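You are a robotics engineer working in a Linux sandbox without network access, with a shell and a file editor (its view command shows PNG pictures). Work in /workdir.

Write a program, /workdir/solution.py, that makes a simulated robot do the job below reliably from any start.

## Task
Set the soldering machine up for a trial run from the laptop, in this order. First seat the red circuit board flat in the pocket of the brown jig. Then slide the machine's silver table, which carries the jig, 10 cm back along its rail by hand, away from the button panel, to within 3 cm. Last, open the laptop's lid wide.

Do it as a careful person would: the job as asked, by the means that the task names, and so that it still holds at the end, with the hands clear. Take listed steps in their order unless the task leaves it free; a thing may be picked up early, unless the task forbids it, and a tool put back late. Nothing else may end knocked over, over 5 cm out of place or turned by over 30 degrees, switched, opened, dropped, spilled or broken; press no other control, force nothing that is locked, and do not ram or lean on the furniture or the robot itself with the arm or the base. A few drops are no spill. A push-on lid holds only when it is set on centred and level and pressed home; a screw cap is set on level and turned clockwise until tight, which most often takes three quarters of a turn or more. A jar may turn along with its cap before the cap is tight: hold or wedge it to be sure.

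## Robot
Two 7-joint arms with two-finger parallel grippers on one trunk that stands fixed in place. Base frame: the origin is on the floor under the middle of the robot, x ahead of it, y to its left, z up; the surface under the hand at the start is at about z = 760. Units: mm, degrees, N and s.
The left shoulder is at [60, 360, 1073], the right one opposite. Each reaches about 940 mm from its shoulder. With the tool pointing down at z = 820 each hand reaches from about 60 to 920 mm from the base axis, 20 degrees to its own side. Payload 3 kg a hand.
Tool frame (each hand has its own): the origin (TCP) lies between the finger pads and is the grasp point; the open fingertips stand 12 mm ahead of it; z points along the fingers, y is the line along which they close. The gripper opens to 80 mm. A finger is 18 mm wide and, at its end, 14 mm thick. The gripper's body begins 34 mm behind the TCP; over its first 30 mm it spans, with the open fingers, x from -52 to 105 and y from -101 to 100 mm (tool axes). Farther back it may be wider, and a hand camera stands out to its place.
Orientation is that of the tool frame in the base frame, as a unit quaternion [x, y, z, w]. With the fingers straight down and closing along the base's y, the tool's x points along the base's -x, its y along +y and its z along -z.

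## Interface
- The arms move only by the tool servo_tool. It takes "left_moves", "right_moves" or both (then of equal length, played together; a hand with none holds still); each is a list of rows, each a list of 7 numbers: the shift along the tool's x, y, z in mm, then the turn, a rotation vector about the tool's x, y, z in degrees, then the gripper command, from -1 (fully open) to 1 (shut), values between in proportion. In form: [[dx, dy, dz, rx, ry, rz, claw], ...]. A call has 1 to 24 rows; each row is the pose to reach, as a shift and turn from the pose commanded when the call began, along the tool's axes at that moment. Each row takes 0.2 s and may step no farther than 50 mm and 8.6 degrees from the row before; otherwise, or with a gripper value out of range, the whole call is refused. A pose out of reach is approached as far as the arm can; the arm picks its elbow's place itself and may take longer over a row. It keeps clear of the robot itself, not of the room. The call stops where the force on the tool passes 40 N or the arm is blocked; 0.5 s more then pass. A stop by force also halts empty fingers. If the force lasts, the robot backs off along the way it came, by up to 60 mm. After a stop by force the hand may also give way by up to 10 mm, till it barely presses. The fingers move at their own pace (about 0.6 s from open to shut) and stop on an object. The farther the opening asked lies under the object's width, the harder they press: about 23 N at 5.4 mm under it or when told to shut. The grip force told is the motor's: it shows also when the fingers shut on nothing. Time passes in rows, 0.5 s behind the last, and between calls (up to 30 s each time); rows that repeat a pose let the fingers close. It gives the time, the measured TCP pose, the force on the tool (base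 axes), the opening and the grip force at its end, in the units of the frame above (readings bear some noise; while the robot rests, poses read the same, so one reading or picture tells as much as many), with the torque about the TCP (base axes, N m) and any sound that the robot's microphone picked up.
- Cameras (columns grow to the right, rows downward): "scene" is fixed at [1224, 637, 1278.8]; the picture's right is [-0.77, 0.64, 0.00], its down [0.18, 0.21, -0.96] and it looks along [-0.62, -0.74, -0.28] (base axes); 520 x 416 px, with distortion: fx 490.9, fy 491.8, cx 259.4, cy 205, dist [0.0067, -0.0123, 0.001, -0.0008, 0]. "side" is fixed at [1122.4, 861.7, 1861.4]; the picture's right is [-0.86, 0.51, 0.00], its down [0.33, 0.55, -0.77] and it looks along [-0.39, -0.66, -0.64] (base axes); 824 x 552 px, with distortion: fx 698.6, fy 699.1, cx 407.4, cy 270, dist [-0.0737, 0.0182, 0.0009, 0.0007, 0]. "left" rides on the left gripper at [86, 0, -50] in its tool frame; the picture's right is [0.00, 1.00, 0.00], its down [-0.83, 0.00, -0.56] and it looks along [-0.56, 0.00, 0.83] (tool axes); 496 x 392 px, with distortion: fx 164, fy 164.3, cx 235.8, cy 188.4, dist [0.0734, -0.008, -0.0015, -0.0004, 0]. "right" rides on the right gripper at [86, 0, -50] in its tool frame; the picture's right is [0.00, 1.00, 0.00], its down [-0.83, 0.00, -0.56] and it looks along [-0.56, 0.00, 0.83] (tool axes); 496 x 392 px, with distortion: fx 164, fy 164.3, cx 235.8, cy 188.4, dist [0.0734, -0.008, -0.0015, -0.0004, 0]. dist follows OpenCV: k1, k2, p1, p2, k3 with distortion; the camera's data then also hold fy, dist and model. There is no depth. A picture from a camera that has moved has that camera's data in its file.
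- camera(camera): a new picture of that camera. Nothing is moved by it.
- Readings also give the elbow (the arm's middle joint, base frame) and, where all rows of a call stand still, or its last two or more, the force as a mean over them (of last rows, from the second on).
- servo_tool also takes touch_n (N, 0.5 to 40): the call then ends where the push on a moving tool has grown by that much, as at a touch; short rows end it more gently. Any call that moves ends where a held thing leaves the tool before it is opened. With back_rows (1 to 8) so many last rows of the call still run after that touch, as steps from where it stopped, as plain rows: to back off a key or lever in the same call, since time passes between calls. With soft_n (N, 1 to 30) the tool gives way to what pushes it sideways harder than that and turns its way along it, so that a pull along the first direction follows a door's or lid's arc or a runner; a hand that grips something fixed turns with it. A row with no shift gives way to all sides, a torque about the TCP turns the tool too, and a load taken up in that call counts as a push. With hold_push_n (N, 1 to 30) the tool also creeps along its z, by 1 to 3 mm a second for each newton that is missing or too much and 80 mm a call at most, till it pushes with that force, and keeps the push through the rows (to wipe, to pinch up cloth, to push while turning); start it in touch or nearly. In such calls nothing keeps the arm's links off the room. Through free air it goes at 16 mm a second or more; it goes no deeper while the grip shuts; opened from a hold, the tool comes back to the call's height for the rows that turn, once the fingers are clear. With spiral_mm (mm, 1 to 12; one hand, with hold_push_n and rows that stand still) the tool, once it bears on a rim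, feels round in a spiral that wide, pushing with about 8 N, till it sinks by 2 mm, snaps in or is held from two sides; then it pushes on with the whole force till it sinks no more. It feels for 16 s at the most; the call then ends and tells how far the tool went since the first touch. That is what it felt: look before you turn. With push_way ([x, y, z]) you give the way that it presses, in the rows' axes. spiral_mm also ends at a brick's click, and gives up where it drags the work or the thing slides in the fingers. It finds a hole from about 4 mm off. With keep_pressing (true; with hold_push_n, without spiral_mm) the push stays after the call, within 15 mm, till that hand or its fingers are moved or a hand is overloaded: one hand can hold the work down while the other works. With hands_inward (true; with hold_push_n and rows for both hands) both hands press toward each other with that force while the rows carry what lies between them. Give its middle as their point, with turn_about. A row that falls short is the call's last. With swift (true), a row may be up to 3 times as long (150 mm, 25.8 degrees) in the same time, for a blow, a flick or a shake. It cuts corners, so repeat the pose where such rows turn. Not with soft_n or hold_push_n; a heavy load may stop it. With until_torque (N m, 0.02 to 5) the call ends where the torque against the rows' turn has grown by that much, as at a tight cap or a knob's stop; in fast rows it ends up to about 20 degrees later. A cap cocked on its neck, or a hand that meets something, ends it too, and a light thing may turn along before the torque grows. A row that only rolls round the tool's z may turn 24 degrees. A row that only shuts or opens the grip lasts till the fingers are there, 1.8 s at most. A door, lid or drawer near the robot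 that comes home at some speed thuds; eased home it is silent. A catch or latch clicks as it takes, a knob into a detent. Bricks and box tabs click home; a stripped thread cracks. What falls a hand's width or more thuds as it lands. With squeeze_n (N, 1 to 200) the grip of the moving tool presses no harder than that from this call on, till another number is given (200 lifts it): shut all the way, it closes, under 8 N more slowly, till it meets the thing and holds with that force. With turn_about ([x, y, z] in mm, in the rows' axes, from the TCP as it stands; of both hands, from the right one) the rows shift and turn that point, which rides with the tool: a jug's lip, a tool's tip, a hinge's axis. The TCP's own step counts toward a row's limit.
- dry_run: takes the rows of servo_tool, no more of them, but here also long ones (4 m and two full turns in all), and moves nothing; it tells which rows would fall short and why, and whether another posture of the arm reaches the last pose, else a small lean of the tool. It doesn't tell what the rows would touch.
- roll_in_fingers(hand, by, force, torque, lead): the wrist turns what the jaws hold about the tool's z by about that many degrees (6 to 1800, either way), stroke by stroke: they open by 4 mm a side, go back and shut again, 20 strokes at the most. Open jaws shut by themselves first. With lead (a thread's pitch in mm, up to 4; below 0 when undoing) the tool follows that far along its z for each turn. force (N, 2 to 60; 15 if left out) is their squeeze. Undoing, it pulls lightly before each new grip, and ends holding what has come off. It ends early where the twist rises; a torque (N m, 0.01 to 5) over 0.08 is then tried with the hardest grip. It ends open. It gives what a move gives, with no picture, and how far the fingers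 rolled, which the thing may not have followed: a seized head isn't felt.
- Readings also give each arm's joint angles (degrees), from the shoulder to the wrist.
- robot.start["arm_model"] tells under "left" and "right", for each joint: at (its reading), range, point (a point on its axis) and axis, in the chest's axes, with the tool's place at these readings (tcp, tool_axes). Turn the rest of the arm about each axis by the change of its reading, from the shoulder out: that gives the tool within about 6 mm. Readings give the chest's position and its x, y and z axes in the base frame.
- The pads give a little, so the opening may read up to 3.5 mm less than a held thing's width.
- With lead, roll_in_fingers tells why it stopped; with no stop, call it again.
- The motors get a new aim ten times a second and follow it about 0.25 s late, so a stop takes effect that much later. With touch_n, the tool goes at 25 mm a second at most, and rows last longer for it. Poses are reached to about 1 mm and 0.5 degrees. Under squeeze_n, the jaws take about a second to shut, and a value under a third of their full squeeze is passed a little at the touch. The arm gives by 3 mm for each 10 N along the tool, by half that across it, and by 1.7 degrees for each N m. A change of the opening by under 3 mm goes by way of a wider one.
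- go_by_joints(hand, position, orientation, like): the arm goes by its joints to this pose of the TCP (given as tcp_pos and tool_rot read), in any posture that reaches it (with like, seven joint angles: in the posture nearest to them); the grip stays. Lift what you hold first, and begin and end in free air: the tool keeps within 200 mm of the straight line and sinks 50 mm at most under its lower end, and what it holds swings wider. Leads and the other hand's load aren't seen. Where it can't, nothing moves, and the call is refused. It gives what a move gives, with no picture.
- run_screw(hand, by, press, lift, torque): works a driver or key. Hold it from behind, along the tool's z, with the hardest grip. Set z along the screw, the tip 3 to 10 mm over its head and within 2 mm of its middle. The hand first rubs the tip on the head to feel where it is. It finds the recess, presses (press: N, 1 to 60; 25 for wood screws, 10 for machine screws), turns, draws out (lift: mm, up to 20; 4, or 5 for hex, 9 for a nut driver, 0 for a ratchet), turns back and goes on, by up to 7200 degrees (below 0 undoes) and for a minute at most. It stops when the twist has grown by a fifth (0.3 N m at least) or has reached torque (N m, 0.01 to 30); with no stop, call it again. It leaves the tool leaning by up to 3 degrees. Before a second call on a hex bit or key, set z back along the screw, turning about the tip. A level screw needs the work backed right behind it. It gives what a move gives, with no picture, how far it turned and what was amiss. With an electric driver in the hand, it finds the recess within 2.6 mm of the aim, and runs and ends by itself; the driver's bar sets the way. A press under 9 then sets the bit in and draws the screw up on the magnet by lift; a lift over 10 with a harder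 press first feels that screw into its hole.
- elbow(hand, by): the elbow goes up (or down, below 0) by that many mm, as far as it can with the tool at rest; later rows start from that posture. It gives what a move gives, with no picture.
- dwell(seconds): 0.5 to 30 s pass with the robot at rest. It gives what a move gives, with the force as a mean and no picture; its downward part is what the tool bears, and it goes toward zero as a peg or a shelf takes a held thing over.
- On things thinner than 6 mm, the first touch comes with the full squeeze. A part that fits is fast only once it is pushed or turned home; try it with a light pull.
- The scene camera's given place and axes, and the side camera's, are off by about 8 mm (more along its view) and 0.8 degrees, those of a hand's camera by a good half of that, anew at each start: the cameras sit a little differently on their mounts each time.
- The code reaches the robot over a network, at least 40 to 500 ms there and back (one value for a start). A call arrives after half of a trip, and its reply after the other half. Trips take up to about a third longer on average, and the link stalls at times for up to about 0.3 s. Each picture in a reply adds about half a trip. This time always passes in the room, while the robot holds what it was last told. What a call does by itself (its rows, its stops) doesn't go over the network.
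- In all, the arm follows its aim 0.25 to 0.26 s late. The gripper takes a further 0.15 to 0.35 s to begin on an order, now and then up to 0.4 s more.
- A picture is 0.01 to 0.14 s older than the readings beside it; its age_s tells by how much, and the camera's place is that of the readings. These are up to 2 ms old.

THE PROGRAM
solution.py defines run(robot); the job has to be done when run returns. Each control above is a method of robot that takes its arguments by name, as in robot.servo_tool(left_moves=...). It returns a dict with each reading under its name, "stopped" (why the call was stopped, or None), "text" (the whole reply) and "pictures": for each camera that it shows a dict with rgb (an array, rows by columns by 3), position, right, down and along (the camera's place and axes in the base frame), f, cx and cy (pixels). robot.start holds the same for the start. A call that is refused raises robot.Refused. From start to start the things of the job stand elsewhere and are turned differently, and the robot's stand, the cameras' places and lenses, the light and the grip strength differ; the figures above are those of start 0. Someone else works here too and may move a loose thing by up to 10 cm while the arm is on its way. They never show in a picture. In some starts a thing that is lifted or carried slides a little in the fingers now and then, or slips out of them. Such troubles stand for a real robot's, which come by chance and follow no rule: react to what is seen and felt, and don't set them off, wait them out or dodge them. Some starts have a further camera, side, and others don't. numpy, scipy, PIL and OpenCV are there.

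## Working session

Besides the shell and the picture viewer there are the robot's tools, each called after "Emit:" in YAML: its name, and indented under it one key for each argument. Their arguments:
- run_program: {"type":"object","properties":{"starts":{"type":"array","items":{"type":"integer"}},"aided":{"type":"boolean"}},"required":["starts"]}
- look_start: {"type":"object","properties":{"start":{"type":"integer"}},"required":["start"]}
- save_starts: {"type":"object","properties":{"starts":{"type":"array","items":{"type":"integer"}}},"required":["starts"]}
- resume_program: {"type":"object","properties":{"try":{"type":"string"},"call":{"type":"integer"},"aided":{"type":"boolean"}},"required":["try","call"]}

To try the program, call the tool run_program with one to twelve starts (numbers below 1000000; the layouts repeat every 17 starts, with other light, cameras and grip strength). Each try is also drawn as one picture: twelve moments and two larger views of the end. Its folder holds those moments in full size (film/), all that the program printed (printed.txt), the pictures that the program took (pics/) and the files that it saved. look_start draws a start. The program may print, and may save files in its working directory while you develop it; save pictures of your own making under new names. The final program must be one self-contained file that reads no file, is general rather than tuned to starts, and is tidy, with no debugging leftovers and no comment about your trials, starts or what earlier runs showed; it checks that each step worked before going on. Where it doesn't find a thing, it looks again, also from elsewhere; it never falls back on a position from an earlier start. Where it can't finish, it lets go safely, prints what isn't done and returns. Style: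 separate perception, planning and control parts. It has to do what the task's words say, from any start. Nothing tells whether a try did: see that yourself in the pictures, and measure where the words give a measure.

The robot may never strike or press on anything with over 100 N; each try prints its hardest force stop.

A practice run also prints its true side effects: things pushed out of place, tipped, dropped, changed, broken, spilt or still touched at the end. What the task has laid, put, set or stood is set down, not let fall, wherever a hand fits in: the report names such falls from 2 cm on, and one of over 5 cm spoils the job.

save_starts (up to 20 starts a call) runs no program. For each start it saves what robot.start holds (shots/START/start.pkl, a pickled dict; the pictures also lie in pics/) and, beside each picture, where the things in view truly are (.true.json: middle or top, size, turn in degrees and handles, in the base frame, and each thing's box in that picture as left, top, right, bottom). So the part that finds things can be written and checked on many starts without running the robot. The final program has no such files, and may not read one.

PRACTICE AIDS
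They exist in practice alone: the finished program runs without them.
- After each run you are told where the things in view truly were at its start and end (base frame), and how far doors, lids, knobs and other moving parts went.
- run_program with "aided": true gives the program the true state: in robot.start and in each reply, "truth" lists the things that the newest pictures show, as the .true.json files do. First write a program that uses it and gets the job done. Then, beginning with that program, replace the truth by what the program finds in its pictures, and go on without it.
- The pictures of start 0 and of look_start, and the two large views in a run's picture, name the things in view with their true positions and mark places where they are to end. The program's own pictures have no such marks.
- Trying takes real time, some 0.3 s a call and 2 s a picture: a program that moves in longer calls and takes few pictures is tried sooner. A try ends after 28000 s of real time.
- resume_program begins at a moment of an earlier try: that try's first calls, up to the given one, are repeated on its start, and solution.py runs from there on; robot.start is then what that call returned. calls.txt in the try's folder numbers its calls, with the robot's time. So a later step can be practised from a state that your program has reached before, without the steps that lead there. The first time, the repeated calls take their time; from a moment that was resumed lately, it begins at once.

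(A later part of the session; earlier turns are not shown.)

```bash
cd /workdir; mkdir -p v; cat > mont.py <<'E'
import sys, cv2, numpy as np
def mont(files, out, cols=3, scale=1.0, labels=None):
    ims=[cv2.imread(f) if isinstance(f,str) else f for f in files]
    ims=[cv2.resize(i,None,fx=scale,fy=scale,interpolation=cv2.INTER_CUBIC if scale>1 else cv2.INTER_AREA) for i in ims]
    h=max(i.shape[0] for i in ims); w=max(i.shape[1] for i in ims)
    rows=(len(ims)+cols-1)//cols
    M=np.zeros((rows*h,cols*w,3),np.uint8)
    for k,i in enumerate(ims):
        r,c=divmod(k,cols); M[r*h:r*h+i.shape[0],c*w:c*w+i.shape[1]]=i
        lab=labels[k] if labels else (files[k][-28:] if isinstance(files[k],str) else str(k))
        cv2.putText(M,str(lab),(c*w+4,r*h+14),cv2.FONT_HERSHEY_SIMPLEX,0.45,(0,255,255),1)
    cv2.imwrite(out,M)
if __name__=='__main__':
    mont(sys.argv[4:],sys.argv[1],int(sys.argv[2]),float(sys.argv[3]))
E
python3 mont.py v/a.png 2 1 shots/{0,1,3,5,12,13}/pics/000_side.png
python3 mont.py v/b.png 3 1 shots/{1,3,5,6,9,12,13,14,16}/pics/000_scene.png
python3 mont.py v/c.png 2 2 shots/{0,5}/pics/000_{left,right}.png
```

```text
(no output)
```

View /workdir/v/a.png

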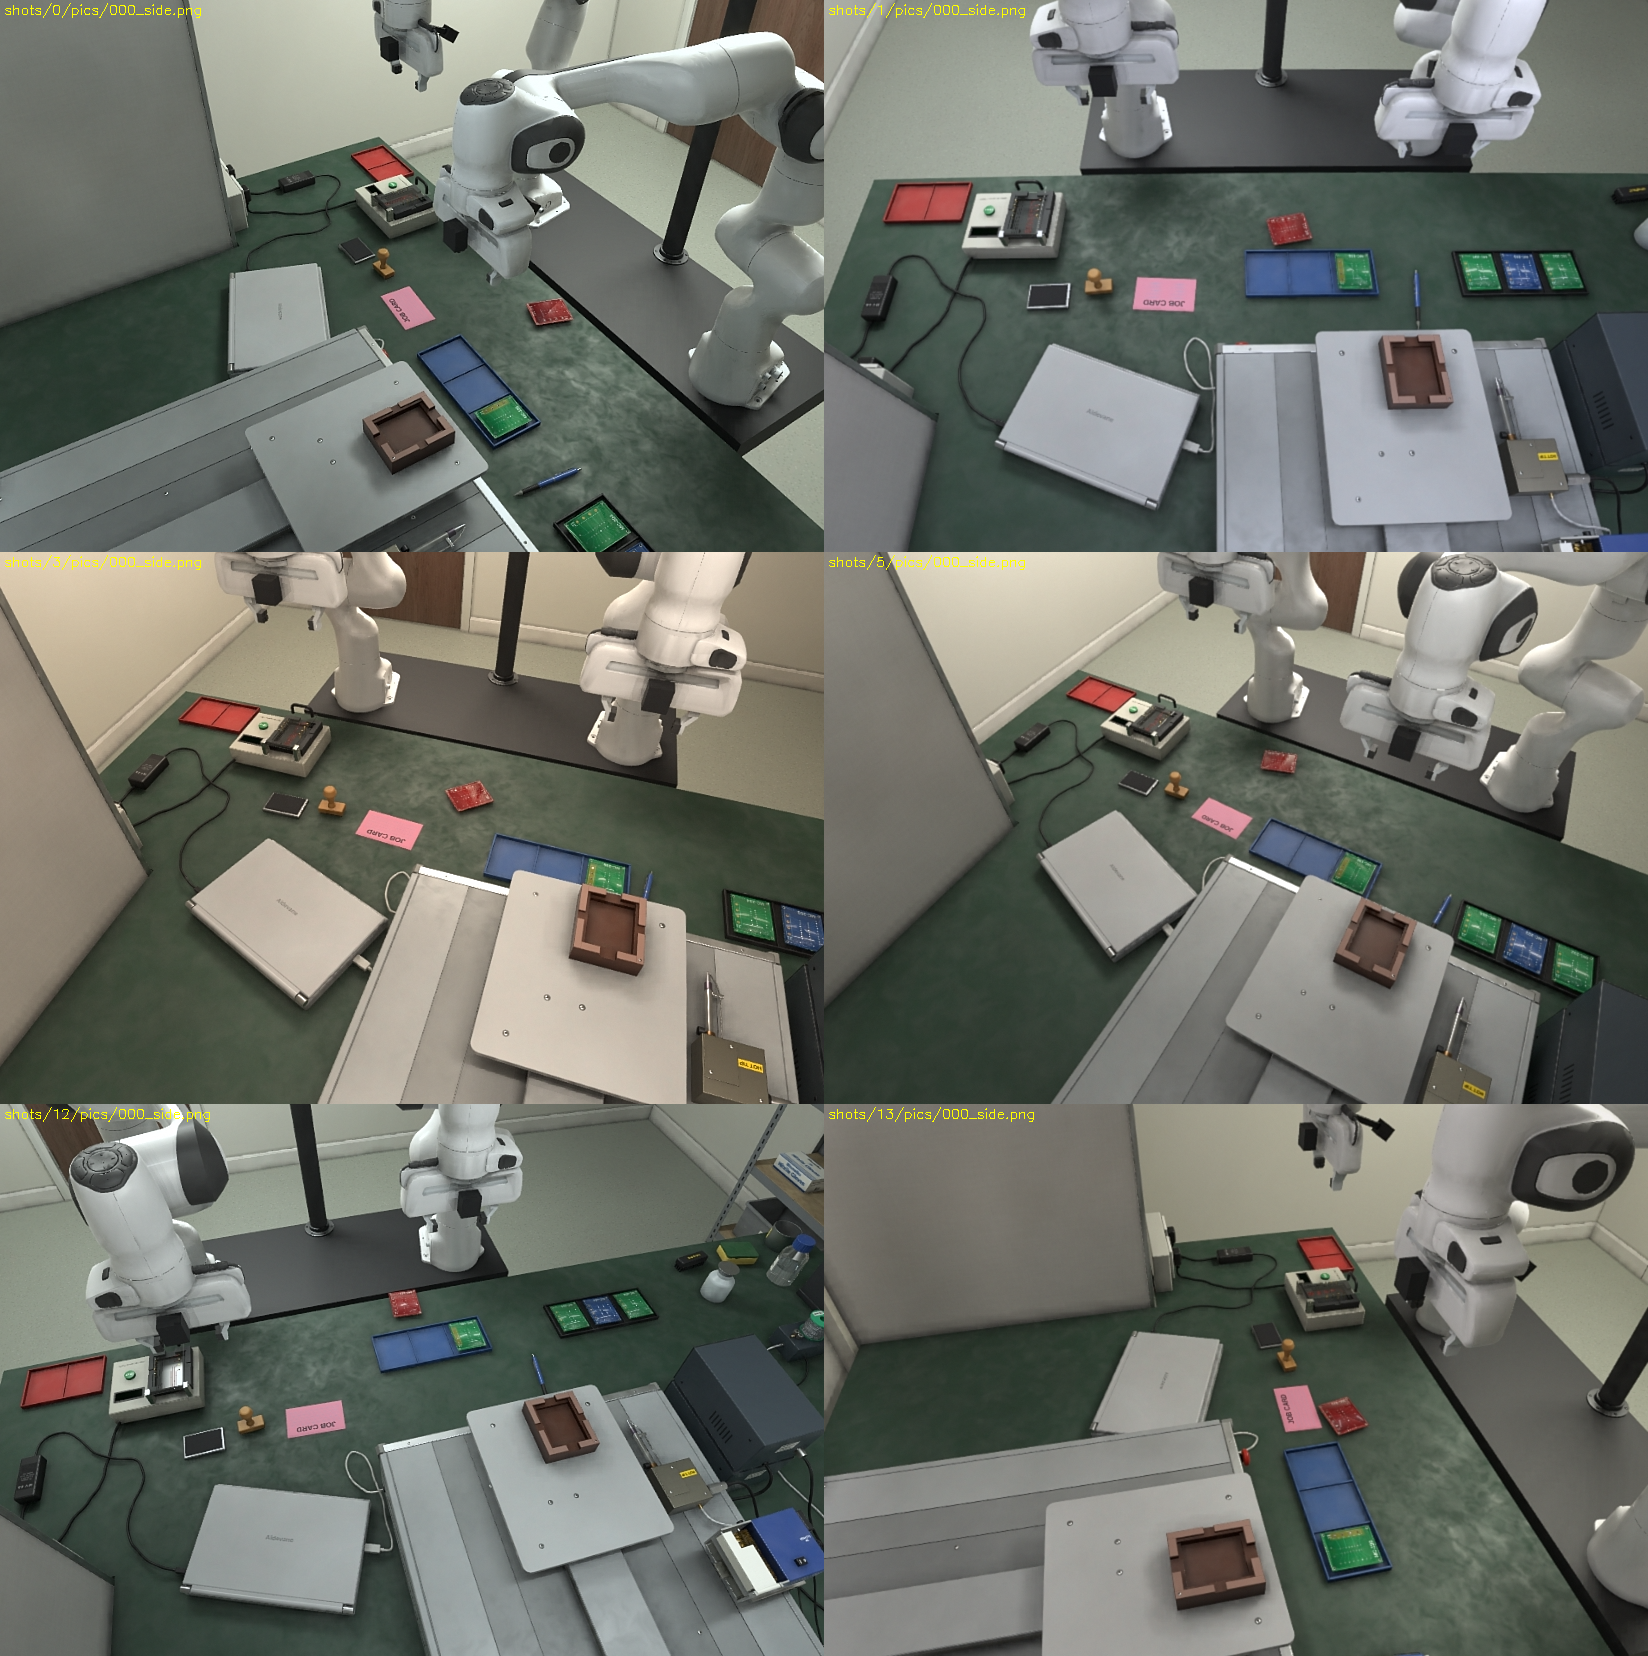

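View /workdir/v/b.png

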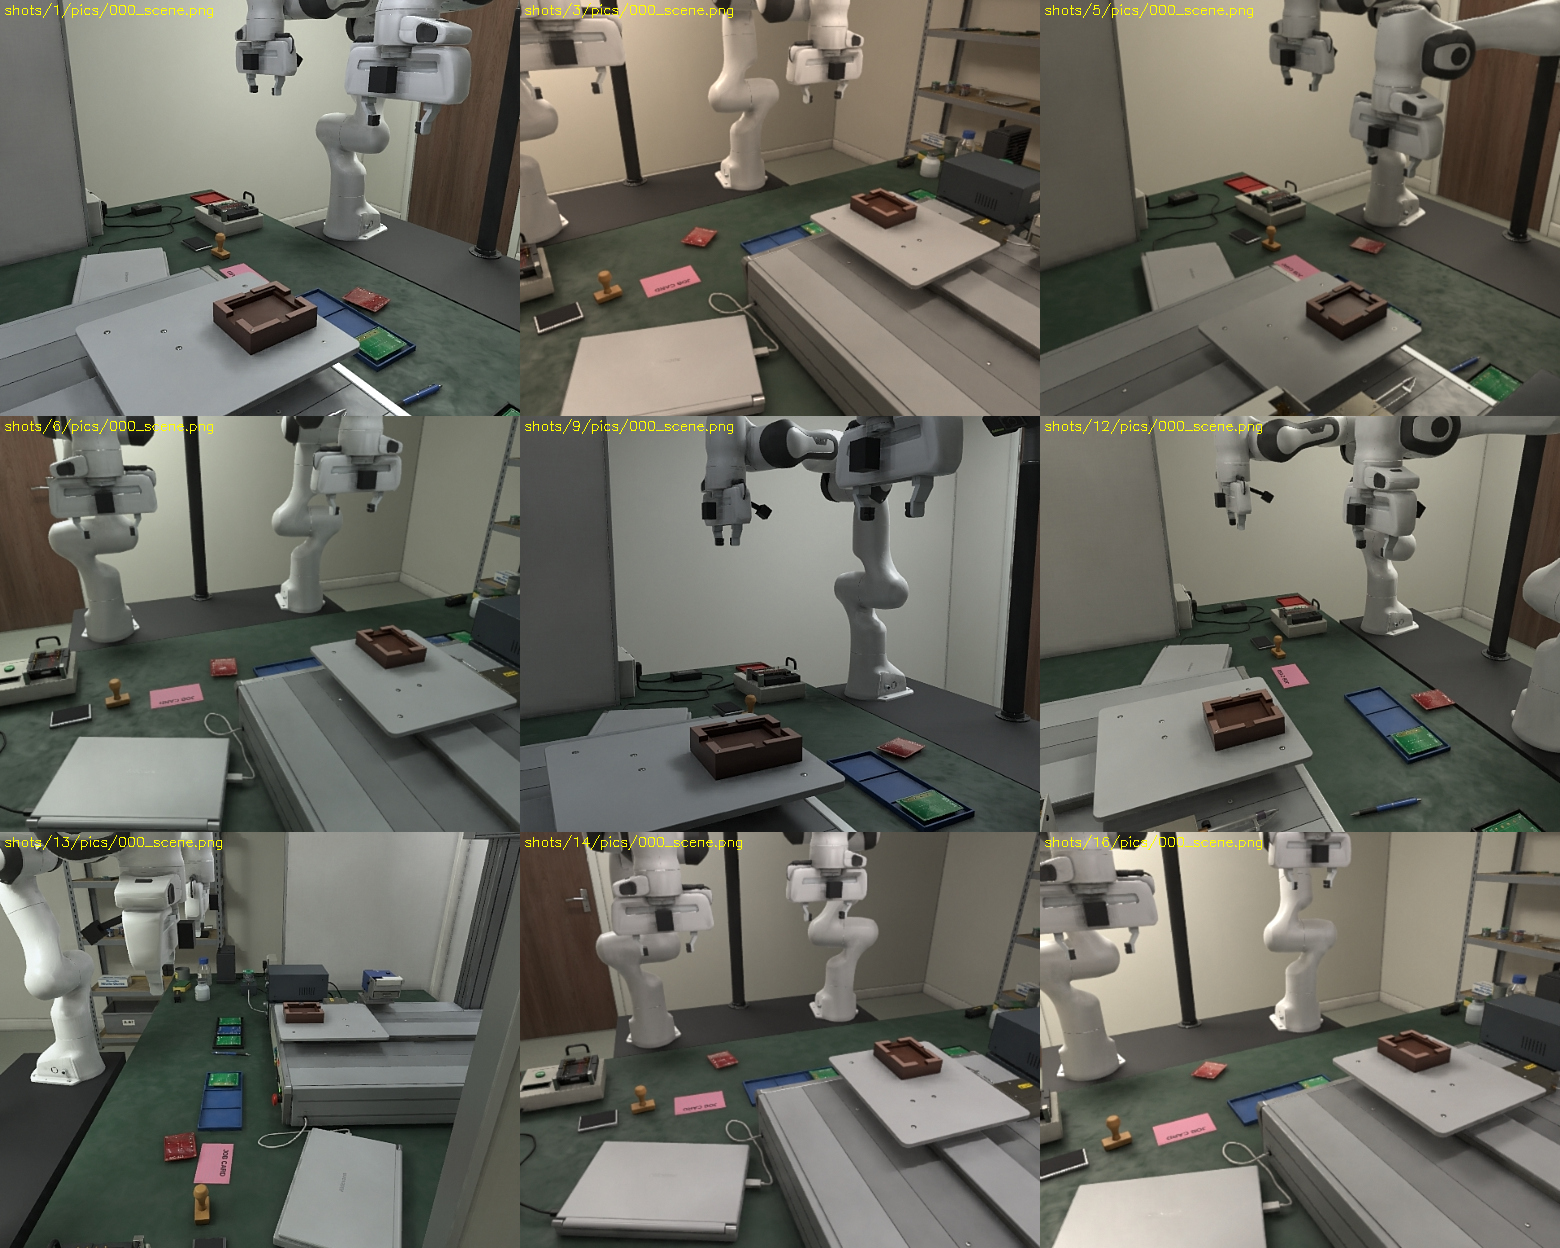

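View /workdir/v/c.png

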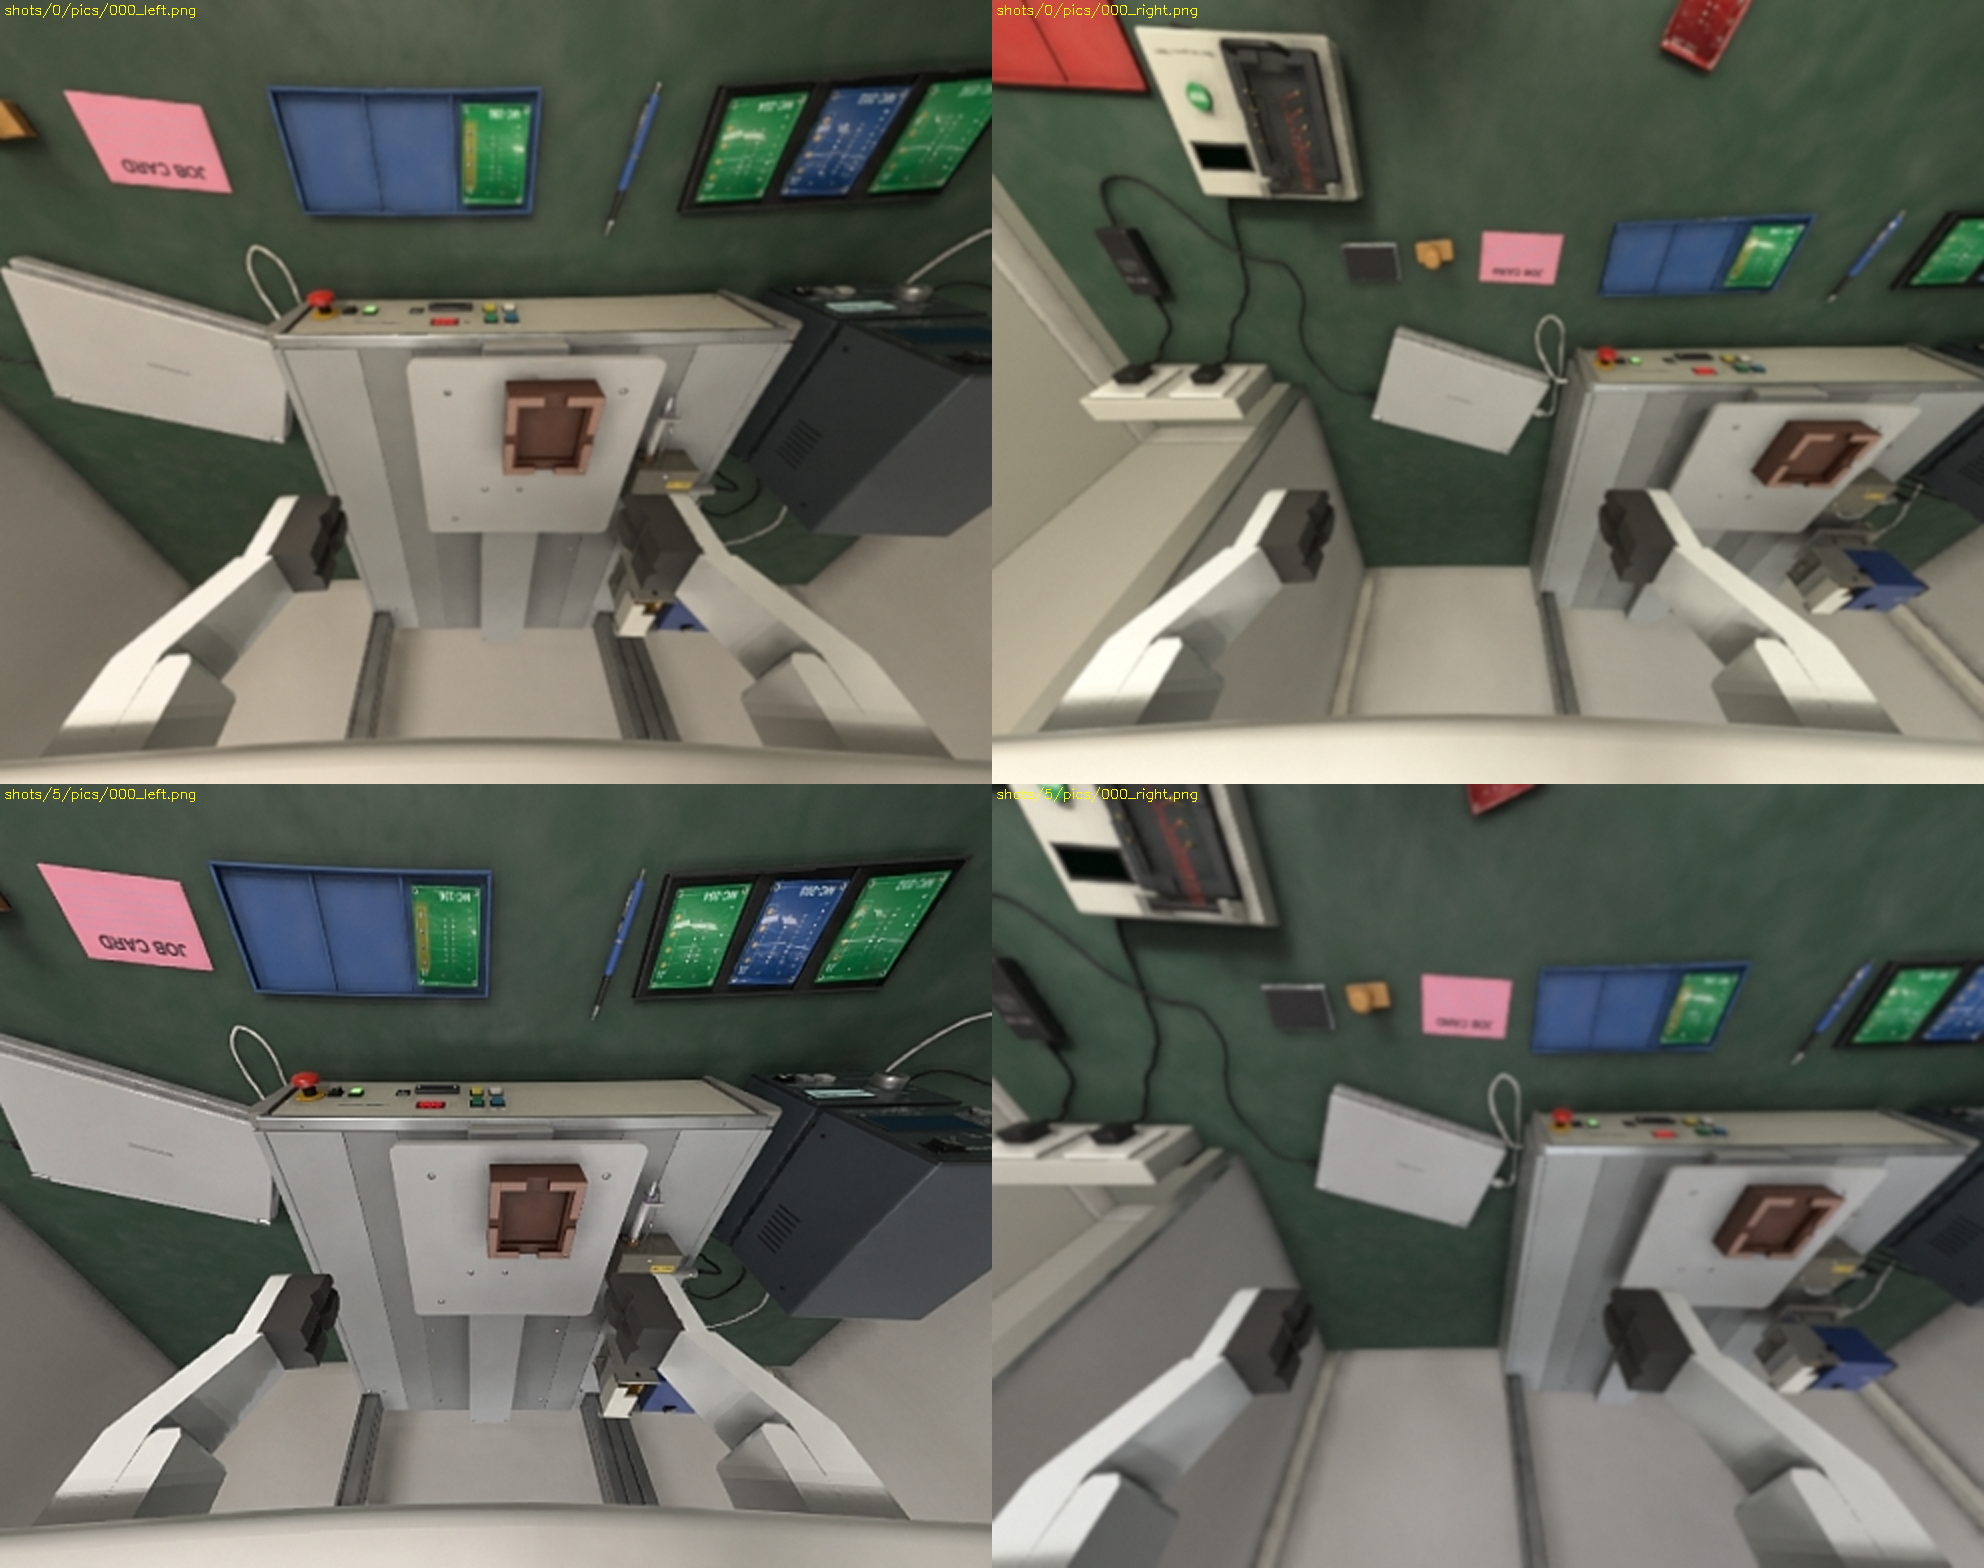

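```bash
cd /workdir; cat > lib0.py <<'E'
import numpy as np, cv2, pickle
from scipy.spatial.transform import Rotation as Rot
def down(yaw=0.0, pitch=0.0):
    """tool down; yaw about base z; pitch>0 leans fingers forward"""
    return Rot.from_euler('z',yaw,degrees=True)*Rot.from_euler('y',-pitch,degrees=True)*Rot.from_quat([0,1,0,0])
class Hand:
    def __init__(s, robot, side, st):
        s.r=robot; s.side=side; s.st=st; s.claw=-1.0
    @property
    def last(s): return s.st['last']
    @property
    def pos(s): return np.array(s.last[s.side+'_tcp_pos'],float)
    @property
    def rot(s): return Rot.from_quat(s.last[s.side+'_tool_rot'])
    @property
    def force(s): return np.array(s.last[s.side+'_contact_force'],float)
    @property
    def gap(s): return s.last[s.side+'_finger_gap']
    def rows(s, poses):
        p0,r0=s.pos,s.rot
        return [[*map(float,r0.inv().apply(np.array(p)-p0)),*map(float,(r0.inv()*r).as_rotvec(degrees=True)),float(s.claw)] for p,r in poses]
    def servo(s, rows, **kw):
        res=s.r.servo_tool(**{s.side+'_moves':rows},**kw); s.st['last']=res
        return res
    def line(s,p,r,step=40,turn=7.5):
        p0,r0=s.pos,s.rot
        rv=(r0.inv()*r).as_rotvec(degrees=True)
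        n=max(1,int(np.ceil(max(np.linalg.norm(np.array(p)-p0)/step,np.linalg.norm(rv)/turn))))
        return [(p0+(np.array(p)-p0)*k/n, r0*Rot.from_rotvec(rv*k/n,degrees=True)) for k in range(1,n+1)]
    def go(s,p,r=None,step=40,turn=7.5,**kw):
        r=s.rot if r is None else r
        for _ in range(6):
            L=s.line(p,r,step,turn)
            res=s.servo(s.rows(L[:24]),**kw)
            if len(L)<=24 or res['stopped']: break
        print(s.side,'go',np.round(p,1),'->',s.pos,'err deg %.2f'%np.degrees((s.rot.inv()*r).magnitude()),'F',s.force,'gap',s.gap,'stop',res['stopped'])
        return res
    def grip(s,c,n=1,**kw):
        s.claw=c
        res=s.servo([[0,0,0,0,0,0,c]]*n,**kw)
        print(s.side,'grip',c,'gap',s.gap,s.last[s.side+'_grip_force'],s.pos,s.force,res['stopped'])
        return res
def thing(res,name,idx=0):
    return [t for t in res['truth'] if t['name']==name][idx]
E
cat > e1.py <<'E'
def run(robot):
    st={'last':robot.start}
    L=Hand(robot,'left',st); R=Hand(robot,'right',st)
    print(robot.start['truth'])
    b=[t for t in robot.start['truth'] if t['name']=='circuit board' and t['centre'][2]<767][0]
    j=thing(robot.start,'jig pocket'); lap=thing(robot.start,'laptop lid')
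    J=np.array(j['top']); B=np.array(b['centre']); H=np.array(lap['handles'][0])
    res=L.go(J+[0,0,130],down()); print(res['text']); print(list(res['pictures']), list(res))
    res=robot.camera(camera='left'); print(res['text']); print(list(res))
    L.go(J+[0,0,60],down()); robot.camera(camera='left')
    L.go(J+[30,0,40],down()); robot.camera(camera='left')
    L.go(J+[0,0,50],down(90)); robot.camera(camera='left')
    L.go(J+[0,0,130],down(0))
    L.go([500,200,1090],down(0))
    L.go(B+[0,0,200],down(0)); robot.camera(camera='left')
    L.go(B+[0,0,60],down(b['yaw']-90)); robot.camera(camera='left')
    L.go(B+[-50,0,25],down(b['yaw']-90)); robot.camera(camera='left')
    L.go(B+[0,0,200],down(0))
    L.go([450,250,1100],down(0))
    R.go(H+[0,0,200],down(-20)); robot.camera(camera='right')
    R.go(H+[0,0,60],down(-20)); robot.camera(camera='right')
    R.go(H+[-30,11,10],down(-20)); robot.camera(camera='right')
    R.go(H+[-30,11,60],down(-20))
E
cat lib0.py e1.py > solution.py
```

```text
(no output)
```

Emit:
run_program:
  starts: [0]
  aided: true

```text
start 0: the program ran to its end; ended at 37 s after 25 calls; force stops 0; side effects: none; picture: runs/002_start0/film.png
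truly, at the start (base frame, mm): circuit board middle [265.0, 26.0, 766.0], turned 71.0 degrees; jig pocket top [780.0, 270.0, 960.0], turned -90.0 degrees; sliding table middle [854.0, 250.0, 929.0], slid to -0.0 (shut 0.0, open 380.0); laptop lid middle [802.0, -265.0, 791.0], turned to -0.0 degrees (shut 0.0, open 135.0); board jig middle [780.0, 270.0, 956.0], turned -90.0 degrees; blue in button middle [695.0, 237.0, 844.0], slid to -0.0 (shut 0.0, open 3.0); yellow reset button middle [695.0, 211.0, 812.0], slid to -0.0 (shut 0.0, open 3.0); white out button middle [695.0, 237.0, 812.0], slid to -0.0 (shut 0.0, open 3.0); table power switch middle [695.0, 27.0, 816.0], turned to 12.0 degrees (shut -12.0, open 12.0); red emergency stop middle [681.0, -2.0, 822.0], slid to 0.0 (shut 0.0, open 6.0); circuit board middle [535.0, 214.0, 769.0], turned -91.0 degrees; blue board tray middle [535.0, 122.0, 766.0], turned -90.0 degrees
truly, at the end (base frame, mm): circuit board middle [265.0, 26.0, 766.0], turned 71.0 degrees; jig pocket top [780.0, 270.0, 960.0], turned -90.0 degrees; sliding table middle [854.0, 250.0, 929.0], slid to -0.0 (shut 0.0, open 380.0); laptop lid middle [802.0, -265.0, 791.0], turned to -0.0 degrees (shut 0.0, open 135.0); laptop middle [804.0, -265.0, 772.0], turned -110.0 degrees; usb lead middle [730.0, -76.0, 768.0]; job card middle [530.0, -160.0, 761.0], turned -93.0 degrees; rubber stamp middle [515.0, -300.0, 794.0], turned -85.0 degrees; usb plug middle [850.0, -98.0, 772.0], turned 160.0 degrees; ink pad middle [535.0, -405.0, 766.0], turned -88.0 degrees; circuit board middle [535.0, 214.0, 769.0], turned -91.0 degrees; board jig middle [780.0, 270.0, 956.0], turned -90.0 degrees; pen middle [550.0, 370.0, 765.0], turned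 -8.0 degrees; blue board tray middle [535.0, 122.0, 766.0], turned -90.0 degrees; tester lid middle [360.0, -460.0, 843.0], turned to -0.0 degrees (shut 0.0, open 105.0); charger lead middle [583.0, -607.0, 767.0]
truly, parts that move: sliding table slides from 0 (shut) to 380 (open) mm: -0 at the start, -0 to -0 on the way, -0 at the end; laptop lid turns from 0 (shut) to 135 (open) degrees: -0 at the start, -0 to -0 on the way, -0 at the end; blue in button slides from 0 (shut) to 3 (open) mm: -0 at the start, -0 to -0 on the way, -0 at the end; yellow reset button slides from 0 (shut) to 3 (open) mm: -0 at the start, -0 to -0 on the way, -0 at the end; white out button slides from 0 (shut) to 3 (open) mm: -0 at the start, -0 to -0 on the way, -0 at the end; table power switch turns from -12 (shut) to 12 (open) degrees: 12 at the start, 12 to 12 on the way, 12 at the end; red emergency stop slides from 0 (shut) to 6 (open) mm: 0 at the start, 0 to 0 on the way, 0 at the end; splash guard turns from 0 (shut) to 105 (open) degrees: -0 at the start, -0 to -0 on the way, -0 at the end
rip_force: 0.1
left_joint angles: [6.0, 33.8, 1.7, 66.7, -0.9, 79.5, 7.4]
left_elbow: [302.4, 329.4, 1289.7]
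right_tcp_pos: [469.3, -250.6, 1280.4]
right_tool_rot: [0.0, 1.0, 0.0, 0.0]
right_contact_force: [0.0, 0.0, 0.4]
right_torque: [0.01, -0.04, 0.0]
right_finger_gap: 80.0
right_grip_force: 0.0
right_joint angles: [6.4, -22.9, 6.5, 111.4, 2.5, 91.3, 12.6]
right_elbow: [12.4, -352.1, 1396.5]
left joints allow a turn about the tool's z of: [230.0, -120.0]
chest position: [-0.2, -0.0, 1073.2]
chest axes: [[1.0, 0.0, 0.0003], [0.0, 1.0, 0.0001], [-0.0003, -0.0001, 1.0]]
[] ['stopped', 'text', 'clock', 'left_tcp_pos', 'left_tool_rot', 'left_contact_force', 'left_torque', 'left_finger_gap', 'left_grip_force', 'left_joint angles', 'left_elbow', 'right_tcp_pos', 'right_tool_rot', 'right_contact_force', 'right_torque', 'right_finger_gap', 'right_grip_force', 'right_joint angles', 'right_elbow', "left joints allow a turn about the tool's z of", 'chest position', 'chest axes', 'truth', 'pictures']
taken
['stopped', 'text', 'taken', 'truth', 'pictures']
left go [ 780.  270. 1020.] -> [ 779.5  270.9 1018.9] err deg 0.00 F [0.2 1.  0. ] gap 80.2 stop None
left go [ 810.  270. 1000.] -> [ 810.1  269.8 1000.1] err deg 0.11 F [-0.2  0.5 -0.5] gap 80.2 stop None
left go [ 780.  270. 1010.] -> [ 781.6  269.6 1007.2] err deg 0.44 F [0.6 0.6 0. ] gap 80.2 stop None
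left go [ 780.  270. 1090.] -> [ 780.7  269.5 1089.3] err deg 0.26 F [-0.5 -0.4 -0.2] gap 80.2 stop None
left go [ 500  200 1090] -> [ 499.6  197.6 1091.7] err deg 0.26 F [ 0.7 -1.   0.1] gap 80.2 stop None
left go [265.  26. 966.] -> [265.2  29.3 968.4] err deg 0.36 F [-0.2  0.3  0.4] gap 80.2 stop None
left go [265.  26. 826.] -> [265.6  23.4 825.9] err deg 0.42 F [ 0.  -0.2  0.9] gap 80.2 stop None
left go [215.  26. 791.] -> [214.2  25.7 791.6] err deg 0.11 F [-0.2  0.2  0.1] gap 80.2 stop None
left go [265.  26. 966.] -> [265.2  25.7 966.8] err deg 0.26 F [-0.1 -0.9  0.7] gap 80.2 stop None
left go [ 450  250 1100] -> [ 448.5  251.8 1097.1] err deg 0.53 F [ 0.  -0.8 -0.3] gap 80.2 stop None
right go [ 710. -231.  991.] -> [ 711.7 -229.5  991.2] err deg 0.19 F [ 0.2 -0.6  0.7] gap 80.0 stop None
right go [ 710. -231.  851.] -> [ 707.9 -231.4  851.7] err deg 0.28 F [ 0.1 -0.1 -0.4] gap 80.0 stop None
right go [ 680. -220.  801.] -> [ 678.7 -219.5  800.5] err deg 0.25 F [-0.4  0.  -0.5] gap 80.0 stop None
right go [ 680. -220.  851.] -> [ 679.7 -220.2  851.3] err deg 0.22 F [-0.1 -0.2 -0.4] gap 80.0 stop None
```

```bash
cd /workdir; ls runs/002_start0 runs/002_start0/pics; cat runs/002_start0/calls.txt | cut -c1-200| head -8; head -c 2500 runs/002_start0/printed.txt | tail -c 800; cat > crop.py <<'E'
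import sys, cv2
from mont import mont
# out cols scale x0 y0 x1 y1 files
out,cols,sc=sys.argv[1],int(sys.argv[2]),float(sys.argv[3]); x0,y0,x1,y1=map(int,sys.argv[4:8]); fs=sys.argv[8:]
mont([cv2.imread(f)[y0:y1,x0:x1] for f in fs],out,cols,sc,[f[-26:] for f in fs])
E
python3 crop.py v/a.png 2 2 70 30 420 330 $(ls runs/002_start0/pics/*_left.png | sed -n 2,5p)
```

```text
runs/002_start0:
calls.txt
film
film.png
pics
printed.txt
solution.py

runs/002_start0/pics:
000_left.json
000_left.png
000_right.json
000_right.png
000_scene.json
000_scene.png
000_side.json
000_side.png
002_left.json
002_left.png
004_left.json
004_left.png
007_left.json
007_left.png
009_left.json
009_left.png
014_left.json
014_left.png
017_left.json
017_left.png
019_left.json
019_left.png
025_right.json
025_right.png
027_right.json
027_right.png
029_right.json
029_right.png
1 2.0 s servo_tool
2 2.5 s camera
3 4.0 s servo_tool
4 4.3 s camera
5 5.8 s servo_tool
6 6.2 s camera
7 9.8 s servo_tool
8 10.2 s camera
': [535.0, 214.0, 769.0], 'size': [72.0, 88.0, 12.0], 'yaw': -91.0, 'tilt': 0, 'foot_top_z': [763.0, 775.0]}, {'name': 'blue board tray', 'centre': [535.0, 122.0, 766.0], 'size': [280.0, 112.0, 12.0], 'yaw': -90.0, 'tilt': 0, 'foot_top_z': [760.0, 772.0]}]
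left go [ 780.  270. 1090.] -> [ 778.8  270.4 1093.6] err deg 0.20 F [-0.4  0.   0.9] gap 80.2 stop None
clock: 2.0
left_tcp_pos: [778.8, 270.4, 1093.6]
left_tool_rot: [0.001, 1.0, -0.001, -0.001]
left_contact_force: [-0.4, 0.0, 0.9]
left_torque: [-0.01, -0.02, -0.02]
left_finger_gap: 80.2
left_grip_force: 0.1
left_joint angles: [6.0, 33.8, 1.7, 66.7, -0.9, 79.5, 7.4]
left_elbow: [302.4, 329.4, 1289.7]
right_tcp_pos: [469.3, -250.6, 1280.4]
right_tool_rot: [0.0, 1.0, 0.0, 0.0]
right_contact_force: [0.0, 0.0, 0.4]
right_torque: [0.01, -0.
```

View /workdir/v/a.png

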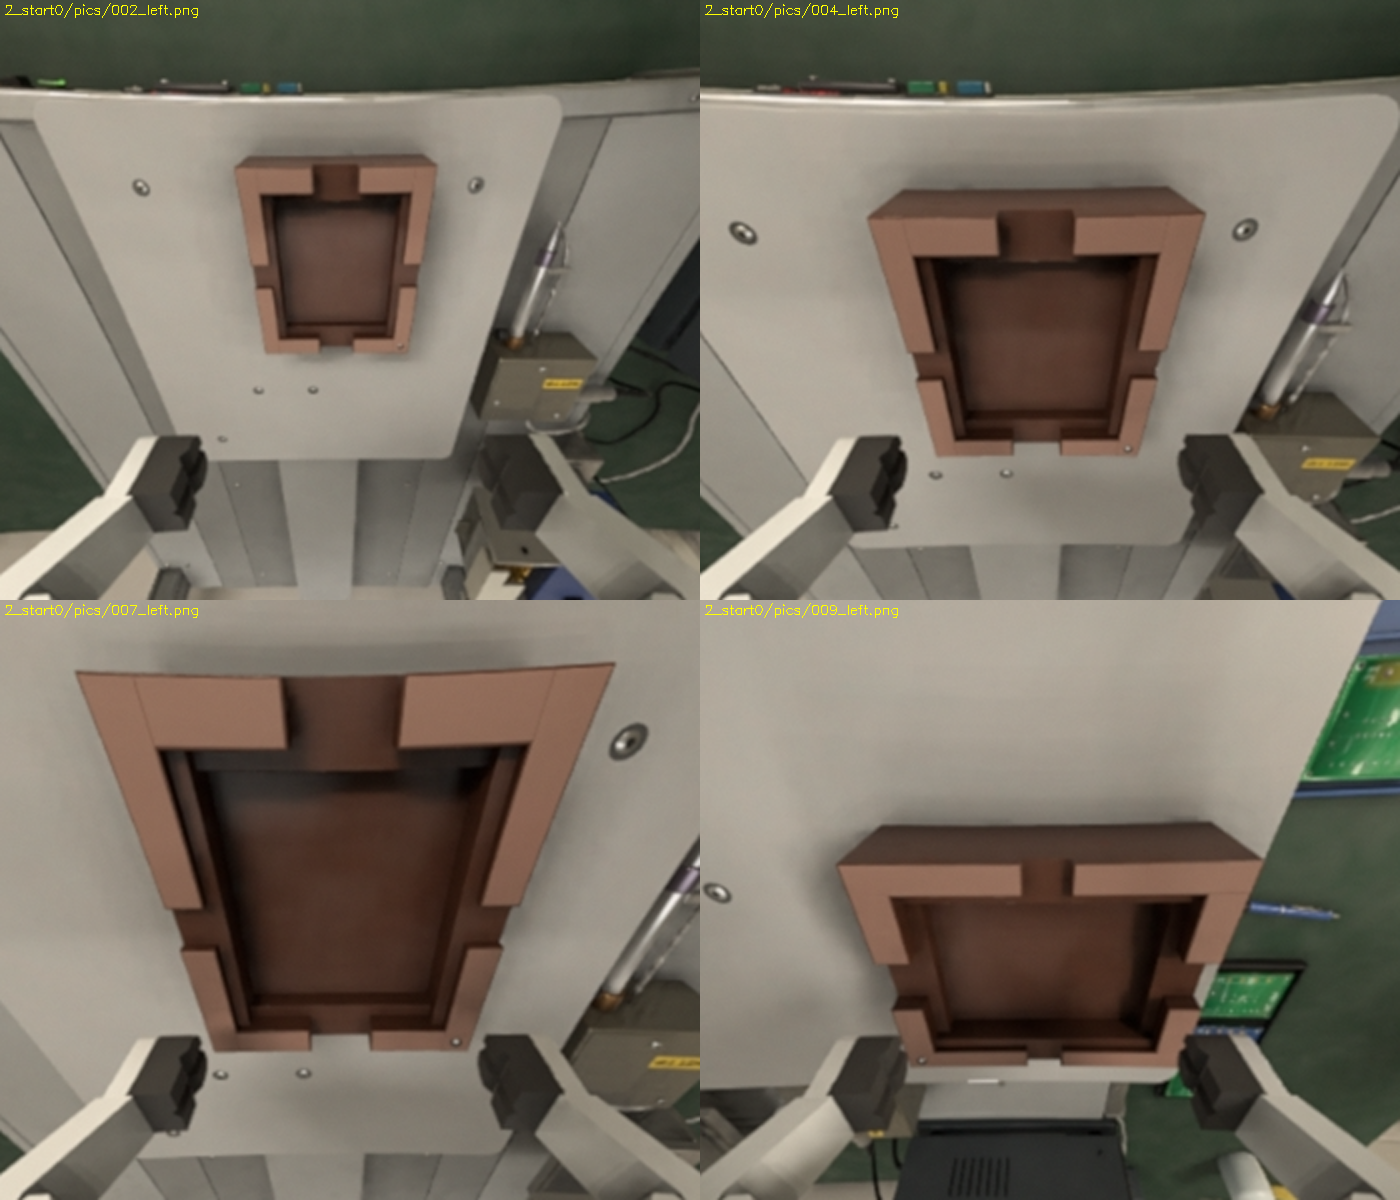

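```bash
cd /workdir; python3 crop.py v/a.png 2 2 70 0 420 300 runs/002_start0/pics/{017_left,019_left,027_right,029_right}.png
```

```text
(no output)
```

View /workdir/v/a.png

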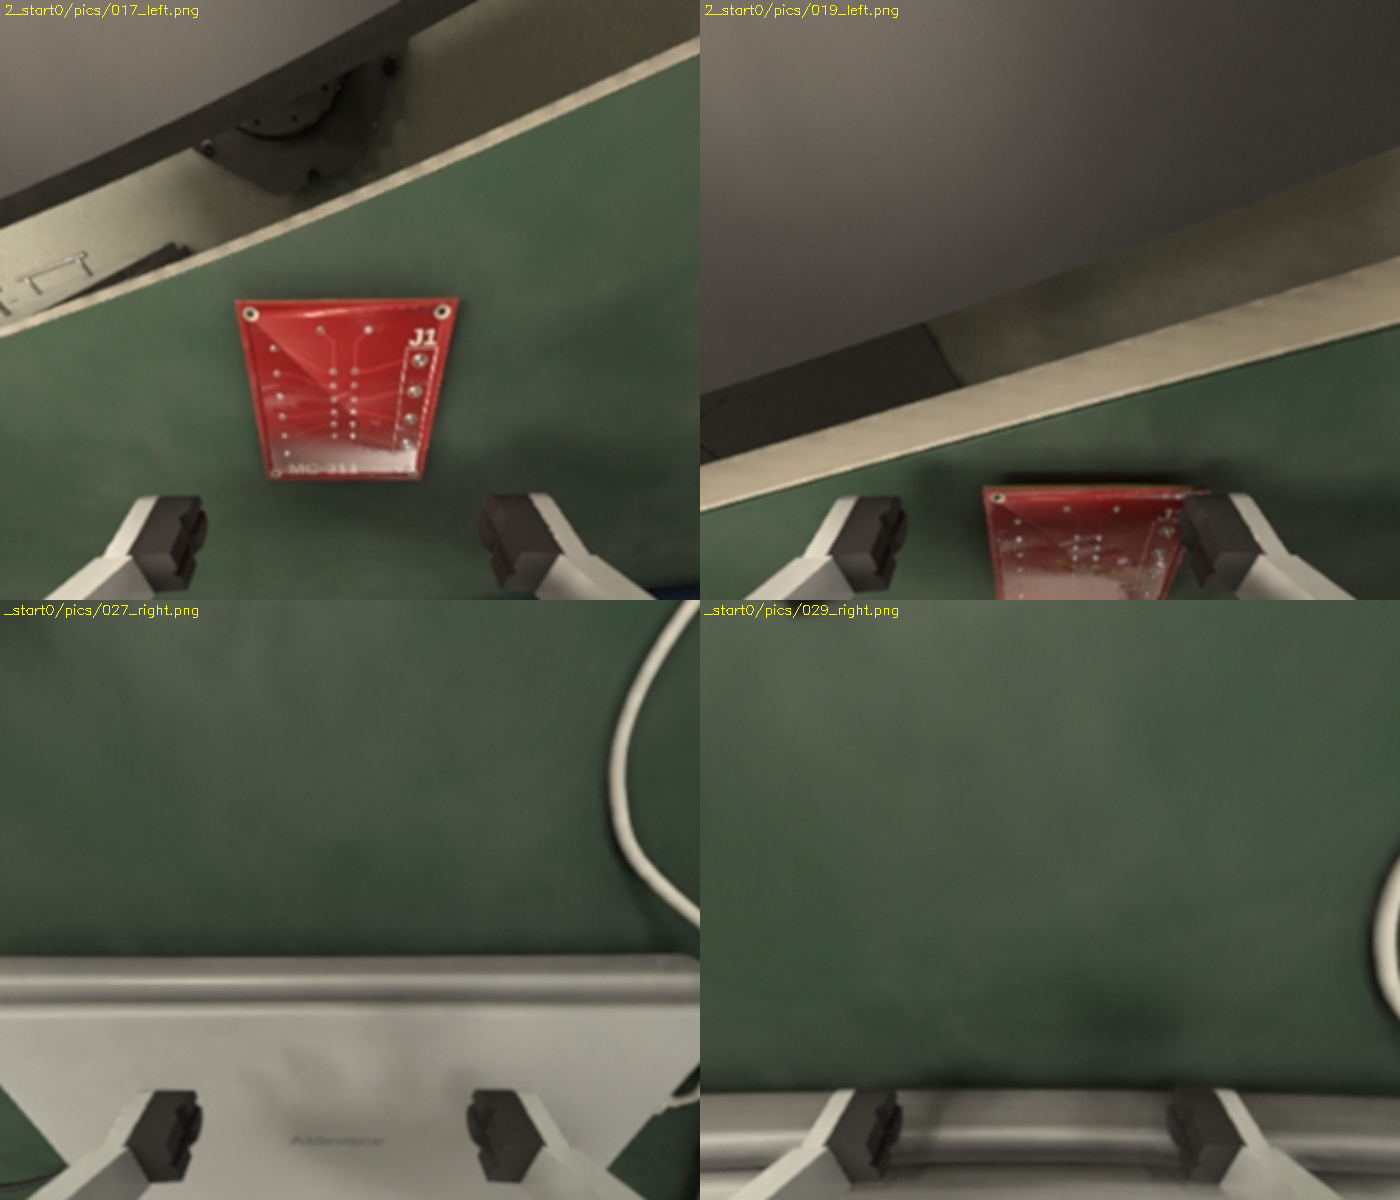

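```bash
cd /workdir; cat > cam0.py <<'E'
import numpy as np, cv2, json
class Cam:
    def __init__(s,d,img=None):
        s.p=np.array(d['position'],float); s.R=np.array([d['right'],d['down'],d['along']],float)
        s.K=np.array([[d['f'],0,d['cx']],[0,d.get('fy',d['f']),d['cy']],[0,0,1.]]); s.D=np.array(d.get('dist',[0]*5),float); s.img=img
    def proj(s,P):
        P=np.asarray(P,float); q=(P.reshape(-1,3)-s.p)@s.R.T
        x,y=q[:,0]/q[:,2],q[:,1]/q[:,2]; r2=x*x+y*y; k1,k2,p1,p2,k3=s.D
        f=1+k1*r2+k2*r2**2+k3*r2**3
        u=x*f+2*p1*x*y+p2*(r2+2*x*x); v=y*f+p1*(r2+2*y*y)+2*p2*x*y
        o=np.stack([u*s.K[0,0]+s.K[0,2],v*s.K[1,1]+s.K[1,2]],1); o[(q[:,2]<=0)|(r2>5)]=-1e4
        return o.reshape(P.shape[:-1]+(2,))
    def ray(s,uv):
        n=cv2.undistortPointsIter(np.asarray(uv,float).reshape(-1,1,2),s.K,s.D,None,None,(3,50,1e-9)).reshape(-1,2)
        d=np.c_[n,np.ones(len(n))]@s.R
        return d/np.linalg.norm(d,axis=1)[:,None]
    def plane(s,uv,z):
        d=s.ray(uv); return s.p+d*((z-s.p[2])/d[:,2])[:,None]
    def ortho(s,c,ex,ey,w,h,res):
        a=(np.arange(int(w/res))+.5)*res-w/2; b=(np.arange(int(h/res))+.5)*res-h/2
        P=np.array(c,float)+a[None,:,None]*np.array(ex,float)+b[:,None,None]*np.array(ey,float)
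        uv=s.proj(P).astype(np.float32)
        return cv2.remap(s.img,uv[...,0],uv[...,1],cv2.INTER_CUBIC)
def load(f):
    return Cam(json.load(open(f[:-4]+'.json')),cv2.imread(f))
def grid(im,w,h,res,step=10):
    im=im.copy(); o=im.copy()
    for a in np.arange(-(w//2//step)*step,w/2,step): cv2.line(o,(int((a+w/2)/res),0),(int((a+w/2)/res),im.shape[0]),(255,255,0) if a else (0,255,255),1)
    for a in np.arange(-(h//2//step)*step,h/2,step): cv2.line(o,(0,int((a+h/2)/res)),(im.shape[1],int((a+h/2)/res)),(255,255,0) if a else (0,255,255),1)
    return cv2.addWeighted(im,.7,o,.3,0)
E
python3 - <<'E'
from cam0 import *
from mont import mont
ims=[]
for f in ['007','009']:
    c=load(f'runs/002_start0/pics/{f}_left.png')
    ims.append(grid(c.ortho([780,270,972],[0,1,0],[1,0,0],130,140,.2),130,140,.2))
mont(ims,'v/a.png',2)
E
cat > e2.py <<'E'
def run(robot):
    st={'last':robot.start}
    L=Hand(robot,'left',st); R=Hand(robot,'right',st)
    b=[t for t in robot.start['truth'] if t['name']=='circuit board' and t['centre'][2]<767][0]
    j=thing(robot.start,'jig pocket'); lap=thing(robot.start,'laptop lid')
    J=np.array(j['top']); B=np.array(b['centre']); H=np.array(lap['handles'][0])
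    f=np.array([.94,-.342,0]); a=np.array([.342,.94,0])
    R.go(H+[0,0,200],down(-20))
    R.go(H-40*f+[0,0,120],down(-20,35))
    R.go(H-20*f+[0,0,35],down(-20,35)); robot.camera(camera='right')
    R.go(H-20*f+[0,0,120],down(-20,0))
    R.go(H-150*a+[0,0,120],down(70,30))
    R.go(H-150*a+[0,0,30],down(70,30)); robot.camera(camera='right')
    R.go(H-150*a+[0,0,200],down(0,0))
    R.go([450,-250,1000],down(0,0))
    L.go([400,150,1000],down(0))
    r=down(b['yaw']-90)
    L.go(B+[0,0,100],r)
    L.go(B+[0,0,30],r);L.go(B+[0,0,30],r)
    L.go(B+[0,0,12],r,step=6); robot.camera(camera='left')
    L.grip(1,1); robot.camera(camera='left')
    L.go(B+[0,0,100],r); robot.camera(camera='left')
    L.go([450,0,1000],down(0))
    R.go([450,-250,1000],down(90,45))
    R.go([450,-110,1000],down(90,45)); robot.camera(camera='right')
    R.go([450,-110,960],down(90,45)); robot.camera(camera='right')
    R.go([450,-150,960],down(90,45))
    L.go([450,0,1000],down(90)); robot.camera(camera='right')
E
cat lib0.py e2.py > solution.py
```

```text
(no output)
```

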